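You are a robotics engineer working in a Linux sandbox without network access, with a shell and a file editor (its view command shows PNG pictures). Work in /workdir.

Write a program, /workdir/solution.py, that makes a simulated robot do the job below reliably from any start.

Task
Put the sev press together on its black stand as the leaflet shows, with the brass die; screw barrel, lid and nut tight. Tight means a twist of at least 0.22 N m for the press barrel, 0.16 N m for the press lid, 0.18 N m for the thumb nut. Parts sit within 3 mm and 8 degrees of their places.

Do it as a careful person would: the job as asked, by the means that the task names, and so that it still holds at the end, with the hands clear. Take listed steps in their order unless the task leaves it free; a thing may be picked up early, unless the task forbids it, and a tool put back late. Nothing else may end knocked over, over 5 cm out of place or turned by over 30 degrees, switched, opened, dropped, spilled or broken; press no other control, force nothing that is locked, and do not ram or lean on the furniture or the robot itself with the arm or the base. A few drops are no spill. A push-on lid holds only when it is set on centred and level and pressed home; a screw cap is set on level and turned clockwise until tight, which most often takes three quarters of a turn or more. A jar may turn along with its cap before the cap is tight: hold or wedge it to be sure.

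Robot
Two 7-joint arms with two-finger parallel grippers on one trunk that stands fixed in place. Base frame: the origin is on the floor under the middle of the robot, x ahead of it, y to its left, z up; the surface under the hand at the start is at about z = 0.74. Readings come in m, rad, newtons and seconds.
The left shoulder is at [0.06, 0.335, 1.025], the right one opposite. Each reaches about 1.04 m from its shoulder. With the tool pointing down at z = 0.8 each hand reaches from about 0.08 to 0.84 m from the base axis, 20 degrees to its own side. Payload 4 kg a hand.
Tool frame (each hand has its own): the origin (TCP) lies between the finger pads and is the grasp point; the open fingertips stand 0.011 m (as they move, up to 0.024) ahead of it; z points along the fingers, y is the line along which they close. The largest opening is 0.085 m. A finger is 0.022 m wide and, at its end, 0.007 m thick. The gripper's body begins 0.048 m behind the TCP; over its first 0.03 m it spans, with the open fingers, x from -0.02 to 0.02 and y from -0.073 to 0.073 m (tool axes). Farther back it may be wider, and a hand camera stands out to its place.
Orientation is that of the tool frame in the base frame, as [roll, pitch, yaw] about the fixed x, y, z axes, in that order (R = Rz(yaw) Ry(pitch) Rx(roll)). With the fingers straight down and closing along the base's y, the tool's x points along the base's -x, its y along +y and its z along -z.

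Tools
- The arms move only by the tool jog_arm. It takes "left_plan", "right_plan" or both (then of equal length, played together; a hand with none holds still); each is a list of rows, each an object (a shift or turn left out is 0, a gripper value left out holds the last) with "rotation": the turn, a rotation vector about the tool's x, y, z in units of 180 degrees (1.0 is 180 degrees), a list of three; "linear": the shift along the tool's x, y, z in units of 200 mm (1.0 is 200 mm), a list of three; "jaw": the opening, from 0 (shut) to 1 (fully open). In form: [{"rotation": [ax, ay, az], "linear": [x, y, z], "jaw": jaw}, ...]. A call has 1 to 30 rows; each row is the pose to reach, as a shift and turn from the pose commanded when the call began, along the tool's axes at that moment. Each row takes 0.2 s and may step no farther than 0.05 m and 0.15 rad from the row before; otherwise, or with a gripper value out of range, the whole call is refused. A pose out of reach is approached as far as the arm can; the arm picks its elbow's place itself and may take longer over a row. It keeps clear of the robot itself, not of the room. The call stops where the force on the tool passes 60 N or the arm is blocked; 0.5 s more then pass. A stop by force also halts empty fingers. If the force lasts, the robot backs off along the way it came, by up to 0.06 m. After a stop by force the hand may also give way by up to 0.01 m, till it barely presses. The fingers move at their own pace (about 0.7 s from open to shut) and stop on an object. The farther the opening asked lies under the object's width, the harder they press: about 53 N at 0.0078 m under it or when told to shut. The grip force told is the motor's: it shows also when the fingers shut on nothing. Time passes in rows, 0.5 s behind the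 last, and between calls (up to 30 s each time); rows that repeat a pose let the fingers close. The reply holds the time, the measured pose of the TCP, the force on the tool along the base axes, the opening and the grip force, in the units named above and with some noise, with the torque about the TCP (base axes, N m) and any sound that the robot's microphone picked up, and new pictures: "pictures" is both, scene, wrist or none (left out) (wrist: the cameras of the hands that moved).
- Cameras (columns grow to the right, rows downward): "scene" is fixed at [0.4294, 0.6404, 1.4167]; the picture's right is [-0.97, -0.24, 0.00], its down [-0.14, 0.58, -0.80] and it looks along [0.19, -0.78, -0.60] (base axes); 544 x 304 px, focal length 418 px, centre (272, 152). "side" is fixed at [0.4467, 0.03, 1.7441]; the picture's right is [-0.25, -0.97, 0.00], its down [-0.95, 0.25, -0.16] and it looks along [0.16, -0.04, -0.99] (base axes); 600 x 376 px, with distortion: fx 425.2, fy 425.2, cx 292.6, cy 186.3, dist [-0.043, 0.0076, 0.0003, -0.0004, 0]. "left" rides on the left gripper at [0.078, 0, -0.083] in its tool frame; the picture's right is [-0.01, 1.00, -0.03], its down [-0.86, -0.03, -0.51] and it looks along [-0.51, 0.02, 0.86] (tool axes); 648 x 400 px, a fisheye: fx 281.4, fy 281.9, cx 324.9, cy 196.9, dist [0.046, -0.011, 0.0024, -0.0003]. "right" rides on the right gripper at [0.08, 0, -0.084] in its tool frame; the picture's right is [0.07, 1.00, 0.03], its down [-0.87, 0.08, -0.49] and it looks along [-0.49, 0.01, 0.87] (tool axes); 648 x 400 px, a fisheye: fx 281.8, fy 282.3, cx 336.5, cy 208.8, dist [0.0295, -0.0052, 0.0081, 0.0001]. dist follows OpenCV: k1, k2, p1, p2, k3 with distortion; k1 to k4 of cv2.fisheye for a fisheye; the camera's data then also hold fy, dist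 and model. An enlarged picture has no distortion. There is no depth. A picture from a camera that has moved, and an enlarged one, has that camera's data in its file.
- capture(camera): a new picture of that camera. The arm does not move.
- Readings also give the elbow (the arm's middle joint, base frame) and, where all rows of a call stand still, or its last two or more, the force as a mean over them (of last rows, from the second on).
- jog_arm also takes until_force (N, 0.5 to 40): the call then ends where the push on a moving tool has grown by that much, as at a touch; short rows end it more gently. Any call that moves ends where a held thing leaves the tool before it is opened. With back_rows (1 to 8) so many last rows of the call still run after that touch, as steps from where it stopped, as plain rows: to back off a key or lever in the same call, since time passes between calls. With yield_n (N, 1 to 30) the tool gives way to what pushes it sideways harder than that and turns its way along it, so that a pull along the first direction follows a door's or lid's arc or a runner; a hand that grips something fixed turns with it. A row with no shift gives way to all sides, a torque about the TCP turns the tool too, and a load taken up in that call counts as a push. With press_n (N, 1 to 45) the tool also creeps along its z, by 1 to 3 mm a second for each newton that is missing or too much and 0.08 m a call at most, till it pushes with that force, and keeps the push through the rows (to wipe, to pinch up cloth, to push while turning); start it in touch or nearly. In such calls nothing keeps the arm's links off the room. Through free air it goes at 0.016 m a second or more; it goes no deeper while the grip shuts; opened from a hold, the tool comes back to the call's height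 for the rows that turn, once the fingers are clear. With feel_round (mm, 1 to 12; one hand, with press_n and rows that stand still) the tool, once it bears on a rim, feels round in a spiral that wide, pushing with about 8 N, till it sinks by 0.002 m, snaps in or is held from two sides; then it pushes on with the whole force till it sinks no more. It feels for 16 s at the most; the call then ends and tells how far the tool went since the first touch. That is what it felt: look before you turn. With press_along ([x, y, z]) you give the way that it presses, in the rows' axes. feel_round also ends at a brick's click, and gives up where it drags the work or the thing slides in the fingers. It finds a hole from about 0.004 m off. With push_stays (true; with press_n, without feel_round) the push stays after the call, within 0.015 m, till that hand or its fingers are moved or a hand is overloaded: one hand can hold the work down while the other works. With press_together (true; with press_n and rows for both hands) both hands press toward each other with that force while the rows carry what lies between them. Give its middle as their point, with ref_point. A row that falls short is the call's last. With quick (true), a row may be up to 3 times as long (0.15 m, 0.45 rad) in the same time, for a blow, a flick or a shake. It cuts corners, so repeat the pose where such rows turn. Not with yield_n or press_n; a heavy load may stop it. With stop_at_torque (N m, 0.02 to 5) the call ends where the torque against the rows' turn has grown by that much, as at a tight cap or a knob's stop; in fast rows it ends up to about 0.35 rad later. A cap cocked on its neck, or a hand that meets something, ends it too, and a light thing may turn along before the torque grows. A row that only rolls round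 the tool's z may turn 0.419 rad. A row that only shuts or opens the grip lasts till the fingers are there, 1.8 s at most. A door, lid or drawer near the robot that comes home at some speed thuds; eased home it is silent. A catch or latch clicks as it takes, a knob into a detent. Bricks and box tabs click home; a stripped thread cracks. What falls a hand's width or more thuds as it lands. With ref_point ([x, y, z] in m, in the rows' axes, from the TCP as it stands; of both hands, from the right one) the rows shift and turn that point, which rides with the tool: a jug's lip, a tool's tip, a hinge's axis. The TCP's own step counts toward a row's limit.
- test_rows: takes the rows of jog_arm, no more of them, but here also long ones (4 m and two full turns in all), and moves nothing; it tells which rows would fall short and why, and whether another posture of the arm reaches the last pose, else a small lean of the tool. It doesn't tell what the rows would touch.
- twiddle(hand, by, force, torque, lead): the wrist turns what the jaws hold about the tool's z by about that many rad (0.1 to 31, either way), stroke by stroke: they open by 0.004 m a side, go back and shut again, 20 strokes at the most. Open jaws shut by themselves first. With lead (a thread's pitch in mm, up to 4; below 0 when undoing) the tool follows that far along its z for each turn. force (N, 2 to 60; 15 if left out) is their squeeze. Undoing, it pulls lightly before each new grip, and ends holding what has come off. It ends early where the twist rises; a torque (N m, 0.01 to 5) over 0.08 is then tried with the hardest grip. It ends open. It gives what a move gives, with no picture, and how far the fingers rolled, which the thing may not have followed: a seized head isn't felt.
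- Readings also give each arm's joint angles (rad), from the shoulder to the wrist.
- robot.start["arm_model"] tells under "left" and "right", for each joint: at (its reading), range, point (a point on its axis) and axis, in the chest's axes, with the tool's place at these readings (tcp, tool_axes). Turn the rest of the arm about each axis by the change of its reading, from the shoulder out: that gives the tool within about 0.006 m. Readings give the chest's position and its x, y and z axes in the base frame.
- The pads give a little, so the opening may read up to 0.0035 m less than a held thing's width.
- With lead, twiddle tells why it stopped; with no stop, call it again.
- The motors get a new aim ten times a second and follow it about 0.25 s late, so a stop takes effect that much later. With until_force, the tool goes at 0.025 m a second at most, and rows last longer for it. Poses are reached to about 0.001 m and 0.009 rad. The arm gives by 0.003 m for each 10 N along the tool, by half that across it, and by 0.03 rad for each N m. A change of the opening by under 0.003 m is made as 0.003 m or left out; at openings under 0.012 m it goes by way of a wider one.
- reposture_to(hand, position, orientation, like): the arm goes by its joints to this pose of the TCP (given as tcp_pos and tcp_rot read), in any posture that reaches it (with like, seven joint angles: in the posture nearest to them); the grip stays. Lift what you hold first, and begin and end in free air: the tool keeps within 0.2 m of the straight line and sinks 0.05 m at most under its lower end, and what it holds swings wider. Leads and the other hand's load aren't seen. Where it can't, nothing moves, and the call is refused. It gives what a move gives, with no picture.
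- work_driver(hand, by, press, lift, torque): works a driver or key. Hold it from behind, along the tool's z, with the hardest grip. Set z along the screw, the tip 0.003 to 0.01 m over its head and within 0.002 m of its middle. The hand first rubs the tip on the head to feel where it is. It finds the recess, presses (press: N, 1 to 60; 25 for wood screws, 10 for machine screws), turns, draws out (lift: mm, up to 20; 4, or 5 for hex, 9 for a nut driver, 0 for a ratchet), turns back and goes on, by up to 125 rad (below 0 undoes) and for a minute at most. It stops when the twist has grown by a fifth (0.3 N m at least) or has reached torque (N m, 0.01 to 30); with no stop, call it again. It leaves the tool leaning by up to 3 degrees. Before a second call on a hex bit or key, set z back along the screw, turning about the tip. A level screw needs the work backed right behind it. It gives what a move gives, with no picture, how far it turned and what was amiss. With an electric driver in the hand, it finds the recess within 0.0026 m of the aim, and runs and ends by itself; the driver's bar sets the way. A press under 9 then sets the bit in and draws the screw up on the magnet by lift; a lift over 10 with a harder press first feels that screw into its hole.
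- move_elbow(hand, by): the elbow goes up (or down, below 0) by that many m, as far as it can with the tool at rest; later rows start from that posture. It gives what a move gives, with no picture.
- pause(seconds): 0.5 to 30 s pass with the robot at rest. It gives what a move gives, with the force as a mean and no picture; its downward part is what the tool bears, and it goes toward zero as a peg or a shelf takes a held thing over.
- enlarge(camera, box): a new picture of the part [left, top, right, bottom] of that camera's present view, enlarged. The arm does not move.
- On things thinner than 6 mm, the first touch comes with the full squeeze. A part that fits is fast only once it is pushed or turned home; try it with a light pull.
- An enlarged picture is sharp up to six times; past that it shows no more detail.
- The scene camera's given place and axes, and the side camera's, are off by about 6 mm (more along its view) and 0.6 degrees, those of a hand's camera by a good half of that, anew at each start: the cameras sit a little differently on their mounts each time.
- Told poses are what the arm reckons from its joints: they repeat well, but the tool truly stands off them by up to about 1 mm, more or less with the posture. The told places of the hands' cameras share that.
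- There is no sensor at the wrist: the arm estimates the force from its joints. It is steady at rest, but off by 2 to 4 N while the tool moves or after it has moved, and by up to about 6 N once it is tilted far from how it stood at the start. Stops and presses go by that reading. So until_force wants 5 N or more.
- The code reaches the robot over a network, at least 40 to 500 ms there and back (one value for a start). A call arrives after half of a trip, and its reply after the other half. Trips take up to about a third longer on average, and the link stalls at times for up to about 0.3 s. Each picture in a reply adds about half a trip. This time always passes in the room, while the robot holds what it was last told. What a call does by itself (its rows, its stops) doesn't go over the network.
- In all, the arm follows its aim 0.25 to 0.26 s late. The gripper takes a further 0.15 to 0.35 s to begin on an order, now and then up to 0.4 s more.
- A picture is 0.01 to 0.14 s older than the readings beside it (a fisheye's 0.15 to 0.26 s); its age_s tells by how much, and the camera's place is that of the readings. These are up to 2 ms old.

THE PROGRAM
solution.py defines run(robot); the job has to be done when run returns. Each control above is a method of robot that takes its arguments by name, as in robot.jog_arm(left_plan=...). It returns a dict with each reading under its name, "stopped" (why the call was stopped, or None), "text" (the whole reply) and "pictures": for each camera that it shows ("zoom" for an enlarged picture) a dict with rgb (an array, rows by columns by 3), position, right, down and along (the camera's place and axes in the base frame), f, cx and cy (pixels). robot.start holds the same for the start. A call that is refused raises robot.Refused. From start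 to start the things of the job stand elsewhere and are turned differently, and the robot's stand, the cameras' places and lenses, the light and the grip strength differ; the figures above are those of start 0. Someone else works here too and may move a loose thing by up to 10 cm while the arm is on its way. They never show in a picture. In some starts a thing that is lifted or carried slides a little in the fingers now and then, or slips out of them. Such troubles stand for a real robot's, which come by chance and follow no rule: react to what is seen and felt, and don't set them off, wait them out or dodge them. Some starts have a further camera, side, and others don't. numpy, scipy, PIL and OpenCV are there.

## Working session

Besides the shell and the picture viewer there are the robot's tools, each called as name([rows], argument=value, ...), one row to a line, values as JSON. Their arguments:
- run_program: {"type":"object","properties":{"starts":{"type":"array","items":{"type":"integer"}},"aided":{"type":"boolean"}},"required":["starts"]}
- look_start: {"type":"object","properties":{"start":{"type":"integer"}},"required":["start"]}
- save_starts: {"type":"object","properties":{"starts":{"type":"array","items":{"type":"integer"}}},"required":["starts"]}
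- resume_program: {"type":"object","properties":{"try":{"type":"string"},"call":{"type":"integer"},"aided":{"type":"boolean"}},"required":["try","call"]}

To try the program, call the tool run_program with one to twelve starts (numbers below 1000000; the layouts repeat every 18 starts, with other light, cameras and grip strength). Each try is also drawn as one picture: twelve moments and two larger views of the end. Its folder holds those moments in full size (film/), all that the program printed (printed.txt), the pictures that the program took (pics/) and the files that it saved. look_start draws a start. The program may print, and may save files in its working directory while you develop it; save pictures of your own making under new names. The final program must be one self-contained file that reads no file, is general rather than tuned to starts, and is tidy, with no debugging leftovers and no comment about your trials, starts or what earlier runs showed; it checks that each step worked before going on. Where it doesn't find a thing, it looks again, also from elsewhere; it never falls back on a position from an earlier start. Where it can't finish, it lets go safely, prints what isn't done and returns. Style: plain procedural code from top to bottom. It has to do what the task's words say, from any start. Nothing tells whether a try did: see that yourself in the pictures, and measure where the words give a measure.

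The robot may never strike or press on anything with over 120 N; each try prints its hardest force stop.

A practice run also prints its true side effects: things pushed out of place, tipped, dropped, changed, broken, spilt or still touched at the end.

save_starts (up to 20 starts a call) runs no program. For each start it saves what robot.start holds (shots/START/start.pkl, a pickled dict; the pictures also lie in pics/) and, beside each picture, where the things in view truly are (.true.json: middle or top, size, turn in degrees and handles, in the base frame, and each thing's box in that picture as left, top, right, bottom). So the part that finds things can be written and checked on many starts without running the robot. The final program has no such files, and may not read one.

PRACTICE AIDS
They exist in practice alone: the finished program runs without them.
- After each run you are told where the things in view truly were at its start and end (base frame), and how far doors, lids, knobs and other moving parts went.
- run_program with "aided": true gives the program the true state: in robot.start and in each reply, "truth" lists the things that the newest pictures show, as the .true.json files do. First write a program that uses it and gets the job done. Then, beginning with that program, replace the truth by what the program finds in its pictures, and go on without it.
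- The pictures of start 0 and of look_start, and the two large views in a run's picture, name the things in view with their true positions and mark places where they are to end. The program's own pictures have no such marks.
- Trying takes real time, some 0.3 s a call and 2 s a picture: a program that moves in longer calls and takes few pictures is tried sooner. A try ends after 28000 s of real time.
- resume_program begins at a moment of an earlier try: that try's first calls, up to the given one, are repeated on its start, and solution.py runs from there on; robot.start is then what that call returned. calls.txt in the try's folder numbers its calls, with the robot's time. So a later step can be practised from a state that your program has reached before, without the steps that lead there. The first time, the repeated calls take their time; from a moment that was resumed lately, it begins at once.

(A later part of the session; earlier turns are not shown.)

run_program(starts=[100,101,102,103,104,105,106,107,108,109], aided=true)

```text
start 100: the program ran to its end; ended at 673 s after 273 calls; force stops 0; side effects: none; picture: runs/036_start100/film.png
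truly, at the start (base frame, m): fine sev die middle [0.702, 0.356, 0.75], turned 172.0 degrees; sealing ring middle [0.618, 0.11, 0.748], turned -4.0 degrees; press plunger middle [0.557, -0.208, 0.822], turned 21.0 degrees; rubber buffer middle [0.56, -0.055, 0.751], turned 133.0 degrees; press handle middle [0.496, 0.177, 0.753], turned 47.0 degrees; steel washer middle [0.75, 0.209, 0.759], turned 75.0 degrees; press barrel middle [0.747, -0.086, 0.773], turned -56.0 degrees; press lid middle [0.632, -0.051, 0.753], turned 119.0 degrees; thumb nut middle [0.502, -0.133, 0.75], turned 150.0 degrees; ribbon die middle [0.591, 0.296, 0.75], turned -63.0 degrees; star die middle [0.627, 0.212, 0.75], turned -148.0 degrees; wide spacer middle [0.581, 0.483, 0.756], turned -144.0 degrees; washer rest middle [0.753, 0.206, 0.751], turned -83.0 degrees; narrow spacer middle [0.716, 0.446, 0.75], turned -43.0 degrees; narrow spacer middle [0.656, 0.5, 0.75], turned -61.0 degrees; knurled nut middle [0.771, 0.409, 0.75], turned -93.0 degrees
truly, at the end (base frame, m): fine sev die middle [0.701, 0.058, 0.829], turned 127.0 degrees; sealing ring middle [0.701, 0.058, 0.83], turned 19.0 degrees; press plunger middle [0.555, -0.208, 0.822], turned 21.0 degrees; rubber buffer middle [0.56, -0.055, 0.751], turned 133.0 degrees; press handle middle [0.496, 0.177, 0.753], turned 47.0 degrees; steel washer middle [0.75, 0.209, 0.759], turned 75.0 degrees; press barrel middle [0.595, -0.189, 0.772], turned 6.0 degrees; press lid middle [0.632, -0.051, 0.753], turned 119.0 degrees; thumb nut middle [0.502, -0.133, 0.75], turned 150.0 degrees; ribbon die middle [0.591, 0.296, 0.75], turned -63.0 degrees; wide spacer middle [0.581, 0.483, 0.756], turned -144.0 degrees; star die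 middle [0.627, 0.212, 0.75], turned -148.0 degrees; narrow spacer middle [0.656, 0.5, 0.75], turned -61.0 degrees; end collar middle [0.582, 0.578, 0.748], turned -102.0 degrees; narrow spacer middle [0.716, 0.446, 0.75], turned -43.0 degrees; end collar middle [0.64, 0.577, 0.748], turned -110.0 degrees
deliberate drop die; trying again
deliberate drop barrel; trying again
LOST there is no way to take the barrel
Not done: barrel, plunger, lid, buffer, handle, washer, nut (there is no way to take the barrel).

start 101: the program ran to its end; ended at 2141 s after 1105 calls; force stops 0; side effects: sp seal on the floor; sr wide2 was pushed out of place; picture: runs/036_start101/film.png
truly, at the start (base frame, m): fine sev die middle [0.532, 0.142, 0.745], turned 167.0 degrees; sealing ring middle [0.507, -0.026, 0.743], turned -33.0 degrees; press plunger middle [0.73, -0.269, 0.817], turned 140.0 degrees; rubber buffer middle [0.63, -0.136, 0.746], turned -38.0 degrees; press handle middle [0.716, -0.13, 0.748], turned 79.0 degrees; steel washer middle [0.752, 0.417, 0.754], turned 71.0 degrees; press barrel middle [0.665, 0.284, 0.768], turned -75.0 degrees; press lid middle [0.538, -0.267, 0.748], turned -68.0 degrees; thumb nut middle [0.796, 0.232, 0.745], turned -20.0 degrees; star die middle [0.568, 0.259, 0.745], turned -136.0 degrees; ribbon die middle [0.525, 0.424, 0.745], turned -95.0 degrees; narrow spacer middle [0.64, 0.453, 0.745], turned -88.0 degrees; wide spacer middle [0.565, 0.518, 0.751], turned -99.0 degrees; end collar middle [0.481, 0.548, 0.743], turned -65.0 degrees; knurled nut middle [0.687, 0.482, 0.745], turned -71.0 degrees; washer rest middle [0.752, 0.417, 0.746], turned -109.0 degrees
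truly, at the end (base frame, m): fine sev die middle [0.687, 0.096, 0.824], turned -161.0 degrees; sealing ring middle [0.19, 0.44, 0.003], turned -59.0 degrees; press plunger middle [0.687, 0.094, 0.907], turned -93.0 degrees; rubber buffer middle [0.687, 0.095, 0.942], turned -54.0 degrees; press handle middle [0.687, 0.094, 0.963], turned 96.0 degrees; steel washer middle [0.687, 0.095, 0.973], turned -67.0 degrees; press barrel middle [0.687, 0.095, 0.869], turned -62.0 degrees; press lid middle [0.687, 0.095, 0.926], turned -141.0 degrees; thumb nut middle [0.492, 0.636, 0.753], turned 122.0 degrees; ribbon die middle [0.525, 0.424, 0.745], turned -95.0 degrees; end collar middle [0.481, 0.548, 0.743], turned -65.0 degrees; star die middle [0.568, 0.259, 0.745], turned -136.0 degrees; wide spacer middle [0.567, 0.539, 0.751], turned -176.0 degrees; narrow spacer middle [0.64, 0.453, 0.745], turned -88.0 degrees; narrow spacer middle [0.637, 0.555, 0.745], turned -89.0 degrees; knurled nut middle [0.687, 0.482, 0.745], turned -71.0 degrees
a part has slipped out of the fingers; trying again
deliberate drop ring; trying again
LOST the ring is nowhere to be seen
deliberate drop buffer; trying again
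deliberate drop washer; trying again
the nut is no longer where it was; trying again
deliberate drop nut; trying again
LOST the nut is nowhere to be seen
Not done: nut (the nut is nowhere to be seen).

start 102: the program ran to its end; ended at 1449 s after 690 calls; force stops 0; side effects: none; picture: runs/036_start102/film.png
truly, at the start (base frame, m): fine sev die middle [0.717, 0.271, 0.744], turned 98.0 degrees; sealing ring middle [0.631, 0.378, 0.742], turned 163.0 degrees; press plunger middle [0.615, -0.028, 0.816], turned 165.0 degrees; rubber buffer middle [0.524, 0.189, 0.745], turned 99.0 degrees; press handle middle [0.471, 0.028, 0.747], turned 171.0 degrees; steel washer middle [0.39, 0.174, 0.753], turned -83.0 degrees; press barrel middle [0.741, 0.093, 0.767], turned 83.0 degrees; press lid middle [0.442, -0.031, 0.747], turned -105.0 degrees; thumb nut middle [0.769, -0.052, 0.744], turned 45.0 degrees; star die middle [0.487, 0.296, 0.744], turned -103.0 degrees; washer rest middle [0.39, 0.174, 0.745], turned -83.0 degrees; ribbon die middle [0.569, 0.443, 0.744], turned -107.0 degrees; narrow spacer middle [0.615, 0.513, 0.744], turned -59.0 degrees; wide spacer middle [0.52, 0.554, 0.75], turned -146.0 degrees
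truly, at the end (base frame, m): fine sev die middle [0.646, 0.111, 0.823], turned 97.0 degrees; press plunger middle [0.647, 0.111, 0.906], turned 172.0 degrees; rubber buffer middle [0.647, 0.111, 0.941], turned 174.0 degrees; press handle middle [0.468, -0.116, 0.749], turned 59.0 degrees; steel washer middle [0.39, 0.174, 0.753], turned -83.0 degrees; press barrel middle [0.646, 0.111, 0.868], turned -109.0 degrees; press lid middle [0.646, 0.111, 0.925], turned 151.0 degrees; thumb nut middle [0.769, -0.052, 0.744], turned 45.0 degrees; star die middle [0.487, 0.296, 0.744], turned -103.0 degrees; ribbon die middle [0.569, 0.443, 0.744], turned -107.0 degrees; wide spacer middle [0.52, 0.554, 0.75], turned -146.0 degrees; narrow spacer middle [0.615, 0.513, 0.744], turned -59.0 degrees; end collar middle [0.512, 0.612, 0.742], turned -122.0 degrees; narrow spacer middle [0.621, 0.579, 0.744], turned -87.0 degrees; washer rest middle [0.39, 0.174, 0.745], turned -83.0 degrees; knurled nut middle [0.737, 0.513, 0.744], turned -134.0 degrees
a part has slipped out of the fingers; trying again
deliberate drop lid; trying again
a part has slipped out of the fingers; trying again
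deliberate drop handle; trying again
LOST there is no way to take the handle
Not done: handle, washer, nut (there is no way to take the handle).

start 103: the program ran to its end; ended at 3380 s after 1844 calls; force stops 0; side effects: sp washer on the floor; sp lid was dropped, not set down; sp plunger was dropped, not set down; picture: runs/036_start103/film.png
truly, at the start (base frame, m): fine sev die middle [0.639, 0.427, 0.741], turned 179.0 degrees; sealing ring middle [0.771, 0.222, 0.739], turned -163.0 degrees; press plunger middle [0.671, -0.201, 0.813], turned 112.0 degrees; rubber buffer middle [0.456, 0.081, 0.742], turned -95.0 degrees; press handle middle [0.76, -0.058, 0.744], turned -69.0 degrees; steel washer middle [0.479, -0.059, 0.75], turned -125.0 degrees; press barrel middle [0.627, 0.199, 0.764], turned 9.0 degrees; press lid middle [0.639, -0.023, 0.744], turned 29.0 degrees; thumb nut middle [0.646, -0.146, 0.741], turned 57.0 degrees; star die middle [0.523, 0.281, 0.741], turned -72.0 degrees; washer rest middle [0.481, -0.06, 0.742], turned -136.0 degrees; ribbon die middle [0.584, 0.342, 0.741], turned -102.0 degrees; wide spacer middle [0.508, 0.459, 0.747], turned -38.0 degrees; narrow spacer middle [0.569, 0.494, 0.741], turned -53.0 degrees
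truly, at the end (base frame, m): fine sev die middle [0.672, 0.082, 0.82], turned -1.0 degrees; sealing ring middle [0.672, 0.082, 0.821], turned 127.0 degrees; press plunger middle [0.673, 0.082, 0.903], turned 84.0 degrees; rubber buffer middle [0.672, 0.083, 0.938], turned 50.0 degrees; press handle middle [0.673, 0.082, 0.959], turned -86.0 degrees; steel washer middle [1.009, -0.457, -0.004], turned 54.0 degrees; press barrel middle [0.672, 0.083, 0.865], turned 58.0 degrees; press lid middle [0.672, 0.083, 0.922], turned -107.0 degrees; thumb nut middle [0.672, 0.082, 0.974], turned 61.0 degrees; wide spacer middle [0.508, 0.459, 0.747], turned -38.0 degrees; star die middle [0.523, 0.28, 0.741], turned -72.0 degrees; ribbon die middle [0.584, 0.342, 0.741], turned -102.0 degrees; narrow spacer middle [0.569, 0.494, 0.741], turned -53.0 degrees; washer rest middle [0.503, -0.041, 0.742], turned -98.0 degrees; end collar middle [0.516, 0.554, 0.739], turned -104.0 degrees; narrow spacer middle [0.586, 0.549, 0.741], turned -39.0 degrees
deliberate drop die; trying again
deliberate drop plunger; trying again
row 1 steps farther than a row can; nothing moved; trying again
deliberate drop lid; trying again
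the right arm was stopped on its way: stopped in row 27 (right hand): the arm was blocked (upper arm on something outside); the commanded pose is now the measured one; trying again
the right arm was stopped on its way: stopped in row 25 (right hand): the arm was blocked (upper arm on something outside); the commanded pose is now the measured one; trying again
deliberate drop buffer; trying again
LOST the washer is nowhere to be seen
the nut did not come tight; trying again
The press is together, with barrel, lid and nut tight.

start 104: the program ran to its end; ended at 3431 s after 1823 calls; force stops 0; side effects: sp barrel was dropped, not set down; sp nut was dropped, not set down; sp plunger was dropped, not set down; picture: runs/036_start104/film.png
truly, at the start (base frame, m): fine sev die middle [0.662, 0.099, 0.74], turned -148.0 degrees; sealing ring middle [0.741, -0.191, 0.738], turned -67.0 degrees; press plunger middle [0.564, -0.359, 0.812], turned 56.0 degrees; rubber buffer middle [0.62, -0.164, 0.741], turned 56.0 degrees; press handle middle [0.524, -0.151, 0.743], turned 127.0 degrees; steel washer middle [0.464, 0.068, 0.749], turned -117.0 degrees; press barrel middle [0.894, 0.175, 0.763], turned 91.0 degrees; press lid middle [0.64, -0.272, 0.743], turned -9.0 degrees; thumb nut middle [0.739, -0.081, 0.74], turned -10.0 degrees; star die middle [0.55, 0.145, 0.74], turned -78.0 degrees; washer rest middle [0.464, 0.068, 0.741], turned -118.0 degrees; ribbon die middle [0.563, 0.277, 0.74], turned -109.0 degrees; wide spacer middle [0.605, 0.337, 0.746], turned -81.0 degrees; narrow spacer middle [0.638, 0.388, 0.74], turned -95.0 degrees; end collar middle [0.593, 0.426, 0.738], turned -71.0 degrees; narrow spacer middle [0.722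, 0.377, 0.74], turned -104.0 degrees
truly, at the end (base frame, m): fine sev die middle [0.665, -0.047, 0.819], turned -160.0 degrees; sealing ring middle [0.665, -0.047, 0.82], turned -179.0 degrees; press plunger middle [0.664, -0.046, 0.902], turned -12.0 degrees; rubber buffer middle [0.243, -0.632, 0.747], turned 43.0 degrees; press handle middle [0.664, -0.046, 0.958], turned -92.0 degrees; steel washer middle [0.664, -0.046, 0.968], turned 158.0 degrees; press barrel middle [0.664, -0.047, 0.864], turned -42.0 degrees; press lid middle [0.664, -0.047, 0.921], turned -170.0 degrees; thumb nut middle [0.664, -0.046, 0.975], turned 91.0 degrees; ribbon die middle [0.563, 0.277, 0.74], turned -109.0 degrees; star die middle [0.55, 0.145, 0.74], turned -78.0 degrees; wide spacer middle [0.605, 0.337, 0.746], turned -81.0 degrees; washer rest middle [0.464, 0.068, 0.741], turned -118.0 degrees; narrow spacer middle [0.638, 0.388, 0.74], turned -95.0 degrees; end collar middle [0.593, 0.426, 0.738], turned -71.0 degrees; end collar middle [0.547, 0.496, 0.738], turned -143.0 degrees
the nut is no longer where it was; trying again
deliberate drop ring; trying again
the ring is no longer where it was; trying again
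the ring is no longer where it was; trying again
the ring is no longer where it was; trying again
the ring is no longer where it was; trying again
deliberate drop barrel; trying again
deliberate drop plunger; trying again
deliberate drop buffer; trying again
LOST the buffer is nowhere to be seen
deliberate drop handle; trying again
deliberate drop washer; trying again
deliberate drop nut; trying again
a part has slipped out of the fingers; trying again
The press is together, with barrel, lid and nut tight.

start 105: the program ran to its end; ended at 3074 s after 1544 calls; force stops 0; side effects: none; picture: runs/036_start105/film.png
truly, at the start (base frame, m): fine sev die middle [0.687, -0.19, 0.744], turned 6.0 degrees; sealing ring middle [0.786, 0.074, 0.743], turned -44.0 degrees; press plunger middle [0.598, -0.113, 0.817], turned 1.0 degrees; rubber buffer middle [0.513, -0.158, 0.746], turned -76.0 degrees; press handle middle [0.474, 0.05, 0.748], turned 123.0 degrees; steel washer middle [0.786, -0.185, 0.754], turned -73.0 degrees; press barrel middle [0.753, 0.207, 0.768], turned -133.0 degrees; press lid middle [0.656, 0.238, 0.748], turned -112.0 degrees; thumb nut middle [0.675, 0.096, 0.745], turned -37.0 degrees; star die middle [0.583, 0.202, 0.744], turned -92.0 degrees; ribbon die middle [0.536, 0.297, 0.744], turned -113.0 degrees; narrow spacer middle [0.633, 0.356, 0.745], turned -43.0 degrees; wide spacer middle [0.565, 0.427, 0.751], turned -45.0 degrees; knurled nut middle [0.729, 0.362, 0.744], turned -96.0 degrees; end collar middle [0.533, 0.487, 0.743], turned -144.0 degrees; narrow spacer middle [0.621, 0.504, 0.745], turned -48.0 degrees
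truly, at the end (base frame, m): fine sev die middle [0.674, -0.016, 0.823], turned -62.0 degrees; sealing ring middle [0.674, -0.015, 0.825], turned -109.0 degrees; press plunger middle [0.673, -0.016, 0.907], turned 82.0 degrees; rubber buffer middle [0.673, -0.016, 0.942], turned -11.0 degrees; press handle middle [0.673, -0.016, 0.963], turned 92.0 degrees; steel washer middle [0.674, -0.016, 0.973], turned 47.0 degrees; press barrel middle [0.673, -0.016, 0.869], turned 23.0 degrees; press lid middle [0.673, -0.016, 0.926], turned 27.0 degrees; thumb nut middle [0.673, -0.016, 0.98], turned -4.0 degrees; ribbon die middle [0.536, 0.297, 0.744], turned -113.0 degrees; star die middle [0.583, 0.202, 0.744], turned -92.0 degrees; wide spacer middle [0.565, 0.427, 0.751], turned -45.0 degrees; narrow spacer middle [0.633, 0.356, 0.745], turned -43.0 degrees; end collar middle [0.533, 0.487, 0.743], turned -144.0 degrees; narrow spacer middle [0.621, 0.504, 0.745], turned -48.0 degrees; knurled nut middle [0.729, 0.362, 0.744], turned -96.0 degrees
the fingers did not close on the die; trying again
deliberate drop die; trying again
a part has slipped out of the fingers; trying again
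a part has slipped out of the fingers; trying again
deliberate drop buffer; trying again
a part has slipped out of the fingers; trying again
deliberate drop washer; trying again
the fingers did not close on the washer; trying again
a part has slipped out of the fingers; trying again
deliberate drop nut; trying again
the nut is no longer where it was; trying again
the nut did not come tight; trying again
the nut is no longer where it was; trying again
The press is together, with barrel, lid and nut tight.

start 106: the program ran to its end; ended at 964 s after 422 calls; force stops 0; side effects: none; picture: runs/036_start106/film.png
truly, at the start (base frame, m): fine sev die middle [0.46, 0.019, 0.754], turned 162.0 degrees; sealing ring middle [0.457, 0.099, 0.752], turned 48.0 degrees; press plunger middle [0.754, 0.007, 0.826], turned -151.0 degrees; rubber buffer middle [0.778, -0.29, 0.755], turned -43.0 degrees; press handle middle [0.577, -0.168, 0.757], turned 69.0 degrees; steel washer middle [0.528, 0.077, 0.763], turned -64.0 degrees; press barrel middle [0.675, 0.238, 0.777], turned 129.0 degrees; press lid middle [0.522, -0.152, 0.757], turned 160.0 degrees; thumb nut middle [0.692, -0.071, 0.754], turned 158.0 degrees; star die middle [0.481, 0.276, 0.754], turned -98.0 degrees; ribbon die middle [0.586, 0.371, 0.754], turned -61.0 degrees; washer rest middle [0.524, 0.075, 0.755], turned -77.0 degrees; wide spacer middle [0.543, 0.441, 0.76], turned -87.0 degrees; narrow spacer middle [0.616, 0.473, 0.754], turned -91.0 degrees; end collar middle [0.543, 0.513, 0.752], turned -139.0 degrees; knurled nut middle [0.667, 0.488, 0.754], turned -64.0 degrees
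truly, at the end (base frame, m): fine sev die middle [0.634, 0.058, 0.833], turned 135.0 degrees; sealing ring middle [0.634, 0.058, 0.834], turned 40.0 degrees; press plunger middle [0.775, 0.114, 0.761], turned -163.0 degrees; rubber buffer middle [0.778, -0.29, 0.755], turned -43.0 degrees; press handle middle [0.577, -0.168, 0.757], turned 69.0 degrees; steel washer middle [0.528, 0.077, 0.763], turned -64.0 degrees; press barrel middle [0.634, 0.058, 0.878], turned -39.0 degrees; press lid middle [0.522, -0.152, 0.757], turned 160.0 degrees; thumb nut middle [0.692, -0.071, 0.754], turned 158.0 degrees; star die middle [0.481, 0.276, 0.754], turned -98.0 degrees; wide spacer middle [0.543, 0.441, 0.76], turned -87.0 degrees; ribbon die middle [0.586, 0.371, 0.754], turned -61.0 degrees; end collar middle [0.543, 0.513, 0.752], turned -139.0 degrees; narrow spacer middle [0.616, 0.473, 0.754], turned -91.0 degrees; narrow spacer middle [0.626, 0.526, 0.754], turned -93.0 degrees; knurled nut middle [0.667, 0.488, 0.754], turned -64.0 degrees
a part has slipped out of the fingers; trying again
a part has slipped out of the fingers; trying again
deliberate drop plunger; trying again
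LOST there is no way to take the plunger
Not done: plunger, lid, buffer, handle, washer, nut (there is no way to take the plunger).

start 107: the program ran to its end; ended at 1647 s after 826 calls; force stops 0; side effects: none; picture: runs/036_start107/film.png
truly, at the start (base frame, m): fine sev die middle [0.538, -0.243, 0.741], turned 110.0 degrees; sealing ring middle [0.493, 0.21, 0.74], turned 108.0 degrees; press plunger middle [0.496, -0.079, 0.814], turned -138.0 degrees; rubber buffer middle [0.382, 0.261, 0.743], turned -154.0 degrees; press handle middle [0.407, 0.11, 0.745], turned 172.0 degrees; steel washer middle [0.613, 0.007, 0.751], turned -50.0 degrees; press barrel middle [0.8, 0.371, 0.764], turned 118.0 degrees; press lid middle [0.656, 0.305, 0.745], turned -143.0 degrees; thumb nut middle [0.545, 0.03, 0.742], turned -145.0 degrees; star die middle [0.596, 0.355, 0.741], turned -101.0 degrees; ribbon die middle [0.479, 0.426, 0.741], turned -97.0 degrees; washer rest middle [0.613, 0.007, 0.743], turned -46.0 degrees; wide spacer middle [0.513, 0.553, 0.748], turned -92.0 degrees; narrow spacer middle [0.597, 0.551, 0.742], turned -100.0 degrees; knurled nut middle [0.693, 0.502, 0.741], turned -82.0 degrees
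truly, at the end (base frame, m): fine sev die middle [0.661, 0.132, 0.82], turned 102.0 degrees; sealing ring middle [0.661, 0.133, 0.822], turned 101.0 degrees; press plunger middle [0.661, 0.133, 0.904], turned -27.0 degrees; rubber buffer middle [0.661, 0.133, 0.938], turned 68.0 degrees; press handle middle [0.451, -0.091, 0.747], turned 166.0 degrees; steel washer middle [0.613, 0.007, 0.751], turned -50.0 degrees; press barrel middle [0.661, 0.133, 0.866], turned -121.0 degrees; press lid middle [0.661, 0.133, 0.922], turned 36.0 degrees; thumb nut middle [0.546, 0.031, 0.742], turned -143.0 degrees; ribbon die middle [0.479, 0.426, 0.741], turned -97.0 degrees; wide spacer middle [0.513, 0.553, 0.748], turned -92.0 degrees; star die middle [0.596, 0.355, 0.741], turned -101.0 degrees; narrow spacer middle [0.597, 0.551, 0.742], turned -100.0 degrees; end collar middle [0.545, 0.624, 0.74], turned -55.0 degrees; washer rest middle [0.613, 0.007, 0.743], turned -46.0 degrees; knurled nut middle [0.693, 0.502, 0.741], turned -82.0 degrees
deliberate drop plunger; trying again
deliberate drop buffer; trying again
a part has slipped out of the fingers; trying again
deliberate drop handle; trying again
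LOST the handle won't lie so that it can be set on
Not done: handle, washer, nut (the handle won't lie so that it can be set on).

start 108: the program ran to its end; ended at 2397 s after 1236 calls; force stops 0; side effects: none; picture: runs/036_start108/film.png
truly, at the start (base frame, m): fine sev die middle [0.563, 0.061, 0.745], turned -4.0 degrees; sealing ring middle [0.779, -0.19, 0.744], turned 43.0 degrees; press plunger middle [0.579, -0.04, 0.818], turned 28.0 degrees; rubber buffer middle [0.504, -0.127, 0.747], turned -121.0 degrees; press handle middle [0.676, -0.208, 0.749], turned 25.0 degrees; steel washer middle [0.813, 0.059, 0.755], turned -102.0 degrees; press barrel middle [0.747, 0.162, 0.769], turned 156.0 degrees; press lid middle [0.581, -0.195, 0.749], turned -12.0 degrees; thumb nut middle [0.64, 0.054, 0.746], turned -4.0 degrees; star die middle [0.581, 0.133, 0.745], turned -91.0 degrees; ribbon die middle [0.591, 0.273, 0.745], turned -54.0 degrees
truly, at the end (base frame, m): fine sev die middle [0.692, -0.06, 0.824], turned -41.0 degrees; sealing ring middle [0.598, -0.151, 0.754], turned 149.0 degrees; press plunger middle [0.579, -0.04, 0.818], turned 28.0 degrees; rubber buffer middle [0.504, -0.127, 0.747], turned -121.0 degrees; press handle middle [0.627, -0.268, 0.749], turned 25.0 degrees; steel washer middle [0.813, 0.059, 0.755], turned -102.0 degrees; press barrel middle [0.747, 0.162, 0.769], turned 156.0 degrees; press lid middle [0.581, -0.195, 0.749], turned -12.0 degrees; thumb nut middle [0.64, 0.054, 0.746], turned -4.0 degrees; ribbon die middle [0.591, 0.273, 0.745], turned -54.0 degrees; star die middle [0.581, 0.133, 0.745], turned -91.0 degrees; wide spacer middle [0.633, 0.376, 0.752], turned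 -109.0 degrees; narrow spacer middle [0.691, 0.331, 0.746], turned -97.0 degrees; end collar middle [0.609, 0.456, 0.744], turned -82.0 degrees; narrow spacer middle [0.718, 0.413, 0.746], turned -86.0 degrees; knurled nut middle [0.772, 0.292, 0.746], turned -68.0 degrees
deliberate drop ring; trying again
the ring is no longer where it was; trying again
the ring is no longer where it was; trying again
the ring is no longer where it was; trying again
the ring is no longer where it was; trying again
the ring is no longer where it was; trying again
the ring is no longer where it was; trying again
the ring is no longer where it was; trying again
the ring is no longer where it was; trying again
the ring is no longer where it was; trying again
the ring is no longer where it was; trying again
the ring is no longer where it was; trying again
the ring is no longer where it was; trying again
the ring is no longer where it was; trying again
the ring is no longer where it was; trying again
the ring is no longer where it was; trying again
the ring is no longer where it was; trying again
the ring is no longer where it was; trying again
Not done: ring, barrel, plunger, lid, buffer, handle, washer, nut (the ring is no longer where it was).

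start 109: the program ran to its end; ended at 2281 s after 1161 calls; force stops 0; side effects: none; picture: runs/036_start109/film.png
truly, at the start (base frame, m): fine sev die middle [0.758, -0.184, 0.745], turned 122.0 degrees; sealing ring middle [0.497, 0.084, 0.744], turned 13.0 degrees; press plunger middle [0.673, -0.12, 0.818], turned 163.0 degrees; rubber buffer middle [0.569, 0.005, 0.747], turned 135.0 degrees; press handle middle [0.505, -0.278, 0.749], turned 168.0 degrees; steel washer middle [0.463, -0.015, 0.755], turned 128.0 degrees; press barrel middle [0.711, 0.239, 0.768], turned -176.0 degrees; press lid middle [0.57, 0.147, 0.749], turned -175.0 degrees; thumb nut middle [0.789, 0.003, 0.746], turned -177.0 degrees; star die middle [0.543, 0.256, 0.745], turned -106.0 degrees; ribbon die middle [0.568, 0.324, 0.745], turned -49.0 degrees; washer rest middle [0.468, -0.012, 0.747], turned -49.0 degrees; wide spacer middle [0.535, 0.418, 0.752], turned -95.0 degrees; narrow spacer middle [0.619, 0.447, 0.746], turned -45.0 degrees
truly, at the end (base frame, m): fine sev die middle [0.667, 0.06, 0.824], turned 155.0 degrees; sealing ring middle [0.667, 0.06, 0.826], turned -8.0 degrees; press plunger middle [0.667, 0.061, 0.908], turned -100.0 degrees; rubber buffer middle [0.667, 0.061, 0.942], turned -98.0 degrees; press handle middle [0.667, 0.061, 0.964], turned -90.0 degrees; steel washer middle [0.667, 0.061, 0.973], turned -124.0 degrees; press barrel middle [0.667, 0.06, 0.87], turned -78.0 degrees; press lid middle [0.667, 0.06, 0.926], turned 18.0 degrees; thumb nut middle [0.667, 0.061, 0.98], turned 80.0 degrees; wide spacer middle [0.535, 0.418, 0.752], turned -95.0 degrees; ribbon die middle [0.568, 0.324, 0.745], turned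 -49.0 degrees; star die middle [0.543, 0.256, 0.745], turned -106.0 degrees; narrow spacer middle [0.619, 0.447, 0.746], turned -45.0 degrees; washer rest middle [0.468, -0.012, 0.747], turned -49.0 degrees; end collar middle [0.576, 0.567, 0.744], turned -50.0 degrees; narrow spacer middle [0.634, 0.537, 0.746], turned -76.0 degrees
the fingers met something on their way to the ring; trying again
deliberate drop plunger; trying again
deliberate drop buffer; trying again
deliberate drop washer; trying again
deliberate drop nut; trying again
the nut did not come tight; trying again
The press is together, with barrel, lid and nut tight.
```

```bash
cd /workdir; cat > tools/tw.sh <<'E'
#!/bin/bash
for d in /workdir/runs/$1*; do grep -qE "stroke [0-9]" $d/log.txt || continue; echo -n "$(basename $d): "; grep -E "stroke [0-9[]|===== (barrel|lid|nut)" $d/log.txt | awk -v N=${2:-7} 'function fl(){if(n){printf " %s(%d,F%d):",nm,n,f; for(i=(n>N?n-N+1:1);i<=n;i++) printf " %d",v[i]}; n=0} /=====/{fl(); nm=$5; next} /stroke \[/{next} {v[++n]=$7*100; f=$8} END{fl(); print ""}'; done
E
chmod +x tools/tw.sh; tools/tw.sh 036 6; for s in 103 105 109; do echo "# $s"; sed -n '/===== nut/,$p' runs/036_start$s/log.txt | grep -E "on press|stroke \[|TROUBLE|last look|down nut|true nut" | tail -22 | cut -c1-100 | grep -B7 -A5 "come tight"; done
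```

```text
036_start101:  barrel(10,F35): 0 12 -2 53 83 54 lid(10,F34): 0 17 8 38 68 91
036_start102:  barrel(10,F33): 9 1 2 52 89 80 lid(10,F34): 10 -7 -10 62 84 63
036_start103:  barrel(10,F37): 6 -3 -13 71 90 87 lid(10,F35): -9 11 -6 118 123 104 nut(43,F20): 2 7 -7 0 -3 11 nut(5,F33): 4 58 29 18 23
036_start104:  barrel(14,F84): -3 3 6 70 69 68 lid(10,F34): 7 10 8 55 78 68 nut(27,F41): -3 -2 -4 8 1 -8 nut(5,F29): 34 16 14 48 28
036_start105:  barrel(12,F29): 11 49 33 26 26 42 lid(10,F29): 2 -6 5 21 29 21 nut(31,F29): 10 -7 16 -4 -22 -8 nut(4,F29): 21 31 35 30
036_start106:  barrel(12,F74): 2 48 76 -3 -17 186
036_start107:  barrel(12,F29): -1 7 15 55 51 42 lid(10,F28): 14 1 7 61 116 98
036_start109:  barrel(11,F25): 0 -2 70 32 21 32 lid(10,F25): 0 3 0 30 28 36 nut(38,F25): 22 23 17 25 9 19 nut(11,F25): 12 22 31 21 31 28
# 103
c1565 v493 t2744    true nut [0.672, 0.083, 1.017] 0 50
c1570 v493 t2751 down nut 0 0.2422 True [1.6, -1.9, 0.9]
c1575 v494 t2756    true nut [0.673, 0.082, 0.983] 0 50
c1578 v495 t2758 on press nut 0.7562 [-0.13 -0.83 244.7] 0.0231 -0
c1591 v495 t2784 stroke [-1.21 1.6 0.2 0.65]
c1594 v496 t2790    true nut [0.672, 0.082, 0.983] 0 50
c1594 v496 t2790 last look nut 0.6993 [-0.4653 0.5434 -0.0542]
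c1771 v496 t3217 TROUBLE the nut did not come tight
c1781 v497 t3245    true nut [0.671, 0.083, 0.974] 0 177
c1784 v498 t3247 on press nut 0.6874 [-2.3 0.33 235.4] 0.0306 0.0001
c1794 v498 t3268 stroke [-1.69 0.01 -1.79 0.65]
c1798 v499 t3276    true nut [0.672, 0.083, 0.974] 0 178
c1798 v499 t3276 last look nut 0.5079 [2.08 -0.38 -0.11]
# 105
c1300 v430 t2530 down nut 0 0.2453 True [-3.8, -4.0, 1.7]
c1303 v430 t2534 down nut 1 0.238 False [-3.3, -2.8, 7.3]
c1308 v431 t2539    true nut [0.674, -0.016, 0.987] 180 42
c1311 v432 t2542 on press nut 0.6492 [0.23 -0.04 239.2] 0.0213 0.0001
c1319 v432 t2563 stroke [-1.33 1.68 0.28 0.5]
c1322 v433 t2568    true nut [0.674, -0.016, 0.987] 180 46
c1322 v433 t2568 last look nut 0.4973 [0.5795 -0.4795 0.0277]
c1451 v433 t2880 TROUBLE the nut did not come tight
c1461 v434 t2905    true nut [0.673, -0.016, 0.98] 180 -3
c1464 v435 t2907 on press nut 0.5385 [0.47 -0.67 234.7] 0.0402 0.0004
c1475 v435 t2930 stroke [-1.44 -0.12 -1.72 0.65]
c1479 v436 t2937    true nut [0.674, -0.016, 0.98] 180 -2
c1479 v436 t2937 last look nut 0.285 [0.1738 -0.4499 -0.0315]
# 109
c884 v290 t1651    true nut [0.666, 0.061, 1.021] 0 174
c887 v290 t1656 down nut 0 0.2425 True [1.6, -2.1, 2.1]
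c892 v291 t1660    true nut [0.667, 0.061, 0.988] 0 174
c895 v292 t1662 on press nut 0.6073 [-0.12 -0.14 244.2] 0.0366 0.0004
c905 v292 t1685 stroke [-1.44 -0.23 -1.83 0.5]
c908 v293 t1691    true nut [0.667, 0.061, 0.988] 0 175
c908 v293 t1691 last look nut 0.397 [0.58 -1.39 -0.07]
c1065 v293 t2070 TROUBLE the nut did not come tight
c1075 v294 t2091    true nut [0.667, 0.061, 0.98] 0 85
c1078 v295 t2093 on press nut 0.5967 [0.59 0.15 235.4] 0.0102 -0
c1088 v295 t2115 stroke [-1.56 -0.03 -1.83 0.65]
c1092 v296 t2122 last look nut 0.4195 [-0.227 -0.1435 -0.0377]
c1153 v297 t2267    true nut [0.667, 0.061, 0.98] 0 80
```

```bash
cd /workdir && f() { sed -n "/DROP $2/,\$p" runs/036_start$1/log.txt | grep -Ev "guess|settle|straighten|test |SHORT|=====|on press|change|  mid" | head -${3:-14} | cut -d' ' -f1,2,4- | cut -c1-150; echo; }; f 100 barrel 8; f 102 handle 22; f 106 plunger 8; f 107 handle 22; f 108 ring 10
```

```text
c244 v103 DROP barrel [-14.66 -57.12 184.4]
c245 v103 TROUBLE deliberate drop barrel
c254 v104    true barrel [0.595, -0.189, 0.772] 93 6
c269 v115 inspect barrel [0.5658 0.0773] 1.625 [0.5957 -0.1883 0.7723] -1.545 0.559
c269 v115 LOST there is no way to take the barrel [0.595, -0.189, 0.772]
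c273 v115 end real 1360 cpu 283

c628 v204 DROP handle [-71.83 -10.8 284.9]
c629 v204    >> ['heard: thud']
c629 v204 TROUBLE deliberate drop handle
c638 v205    true handle [0.215, -0.135, 0.749] 90 91
c654 v216 inspect handle [0.3839 0.5769] 1.571 [0.2193 -0.1473 0.7488] 0.0087 0.3962
c654 v216 plan handle False right 4.762 [0.22 -0.14 0.76 1.58 -0.7 0] [0.4526 -0.1332 0.7773 0.5095 -0.23 1] 0.0122
c660 v217 last look handle 0.5687 [0.11 2.75 -0.02]
c667 v218    true handle [0.219, -0.135, 0.749] 90 91
c667 v218   first 0.2425 [0.47 0.79 -3.76] -0.0002 0.018 16.2
c668 v218 set down handle [0.4383 -0.1077 0.7973 0.5095 -0.23 -1]
c683 v227    true handle [0.468, -0.116, 0.749] 90 59
c686 v228 inspect handle [0.5101 0.6423] 1.571 [0.4901 -0.1149 0.7481] 2.602 0.4409
c686 v228 LOST there is no way to take the handle [0.468, -0.116, 0.749]
c690 v228 end real 2221 cpu 283

c363 v126 DROP plunger [42.28 -46.27 296.6]
c364 v126    >> ['heard: thud']
c364 v126 TROUBLE deliberate drop plunger
c372 v127    true plunger [0.775, 0.114, 0.761] 97 -163
c412 v140 inspect plunger [0.0922 0.1164] 0 [0.7786 0.0308 0.8259] -0 0.497
c412 v140 leaning 0.2008 2.207 [0.7933 0.0466 0.7987]
c418 v142 inspect plunger [0.04 0.4728] 1.69 [0.7735 0.1164 0.7609] 1.73 0.9888
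c418 v142 LOST there is no way to take the plunger [0.775, 0.114, 0.761]

c674 v204 DROP handle [-116.2 0.87 285]
c675 v204    >> ['heard: thud']
c675 v204 TROUBLE deliberate drop handle
c684 v205    true handle [0.541, 0.154, 0.747] 90 -171
c699 v216 inspect handle [0.4002 0.5191] 1.571 [0.5424 0.1607 0.7458] 1.733 0.2556
c699 v216 leaning 0.5652 0.3948 [0.5404 0.1573 0.7471]
c699 v216 snatch handle right 1.571 [0.5361 0.1566 0.7624 0.1506 0.4 0] 0.0272 0.0473
c704 v216   at [0.1628 -0.0105 -0.659] False
c705 v216   gap 0.018 29.1
c707 v216 set down handle [0.4594 -0.12 0.7997 0.4924 0.15 0]
c722 v225    true handle [0.461, -0.12, 0.747] 90 -152
c725 v226 inspect handle [0.4468 0.3495] 0 [0.4611 -0.1198 0.7434] 2.054 0.7915
c725 v226 leaning 0.6051 0.3421 [0.461 -0.1187 0.7472]
c725 v226 snatch handle right 1.02 [0.461 -0.1187 0.7599 0.4844 0 0] 0.0268 0.0533
c729 v226   at [-0.2092 -0.2394 -0.042] False
c730 v226   gap 0.018 28.2
c732 v226 set down handle [0.4098 0.0019 0.7849 0.7651 -0.01 0]
c747 v235    true handle [0.409, 0.001, 0.747] 90 -136
c750 v236 inspect handle [0.5219 0.5793] 1.571 [0.4034 -0.0073 0.7471] -0.851 0.2195
c750 v236 plan handle False right 4.095 [0.4025 -0.0081 0.7625 0.7198 0.1 0] [0.4707 -0.1273 0.7746 0.8924 -0.04 1] 0.064
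c755 v237 last look handle 0.4006 [4.25 2.09 -0]
c762 v238    true handle [0.412, -0.002, 0.747] 90 -138

c119 v58 DROP ring [-28.01 -40.78 125]
c120 v58 TROUBLE deliberate drop ring
c128 v59    true ring [0.598, -0.151, 0.754] 22 149
c170 v72 inspect ring [0.681] 0 [0.6 -0.152 0.7451] 0 0.8505
c170 v72 plan ring True right 0.5679 [0.5842 -0.1342 0.768 0.7259 -0 0] [0.67 -0.06 0.89 1.41 0 0] 0.0193
c180 v75 last look ring 0.3779 [-1.6 1.23 0.05]
c180 v75 TROUBLE the ring is no longer where it was
c228 v89 inspect ring [0.6576] 0 [0.5992 -0.151 0.7444] -0 0.8232
c228 v89 plan ring True right 0.8812 [0.62 -0.15 0.77 -1.67 -0 0] [0.67 -0.05 0.89 1.21 0 0] 0.025
c240 v92 last look ring 0.3352 [-0.59 5.37 -0]
```

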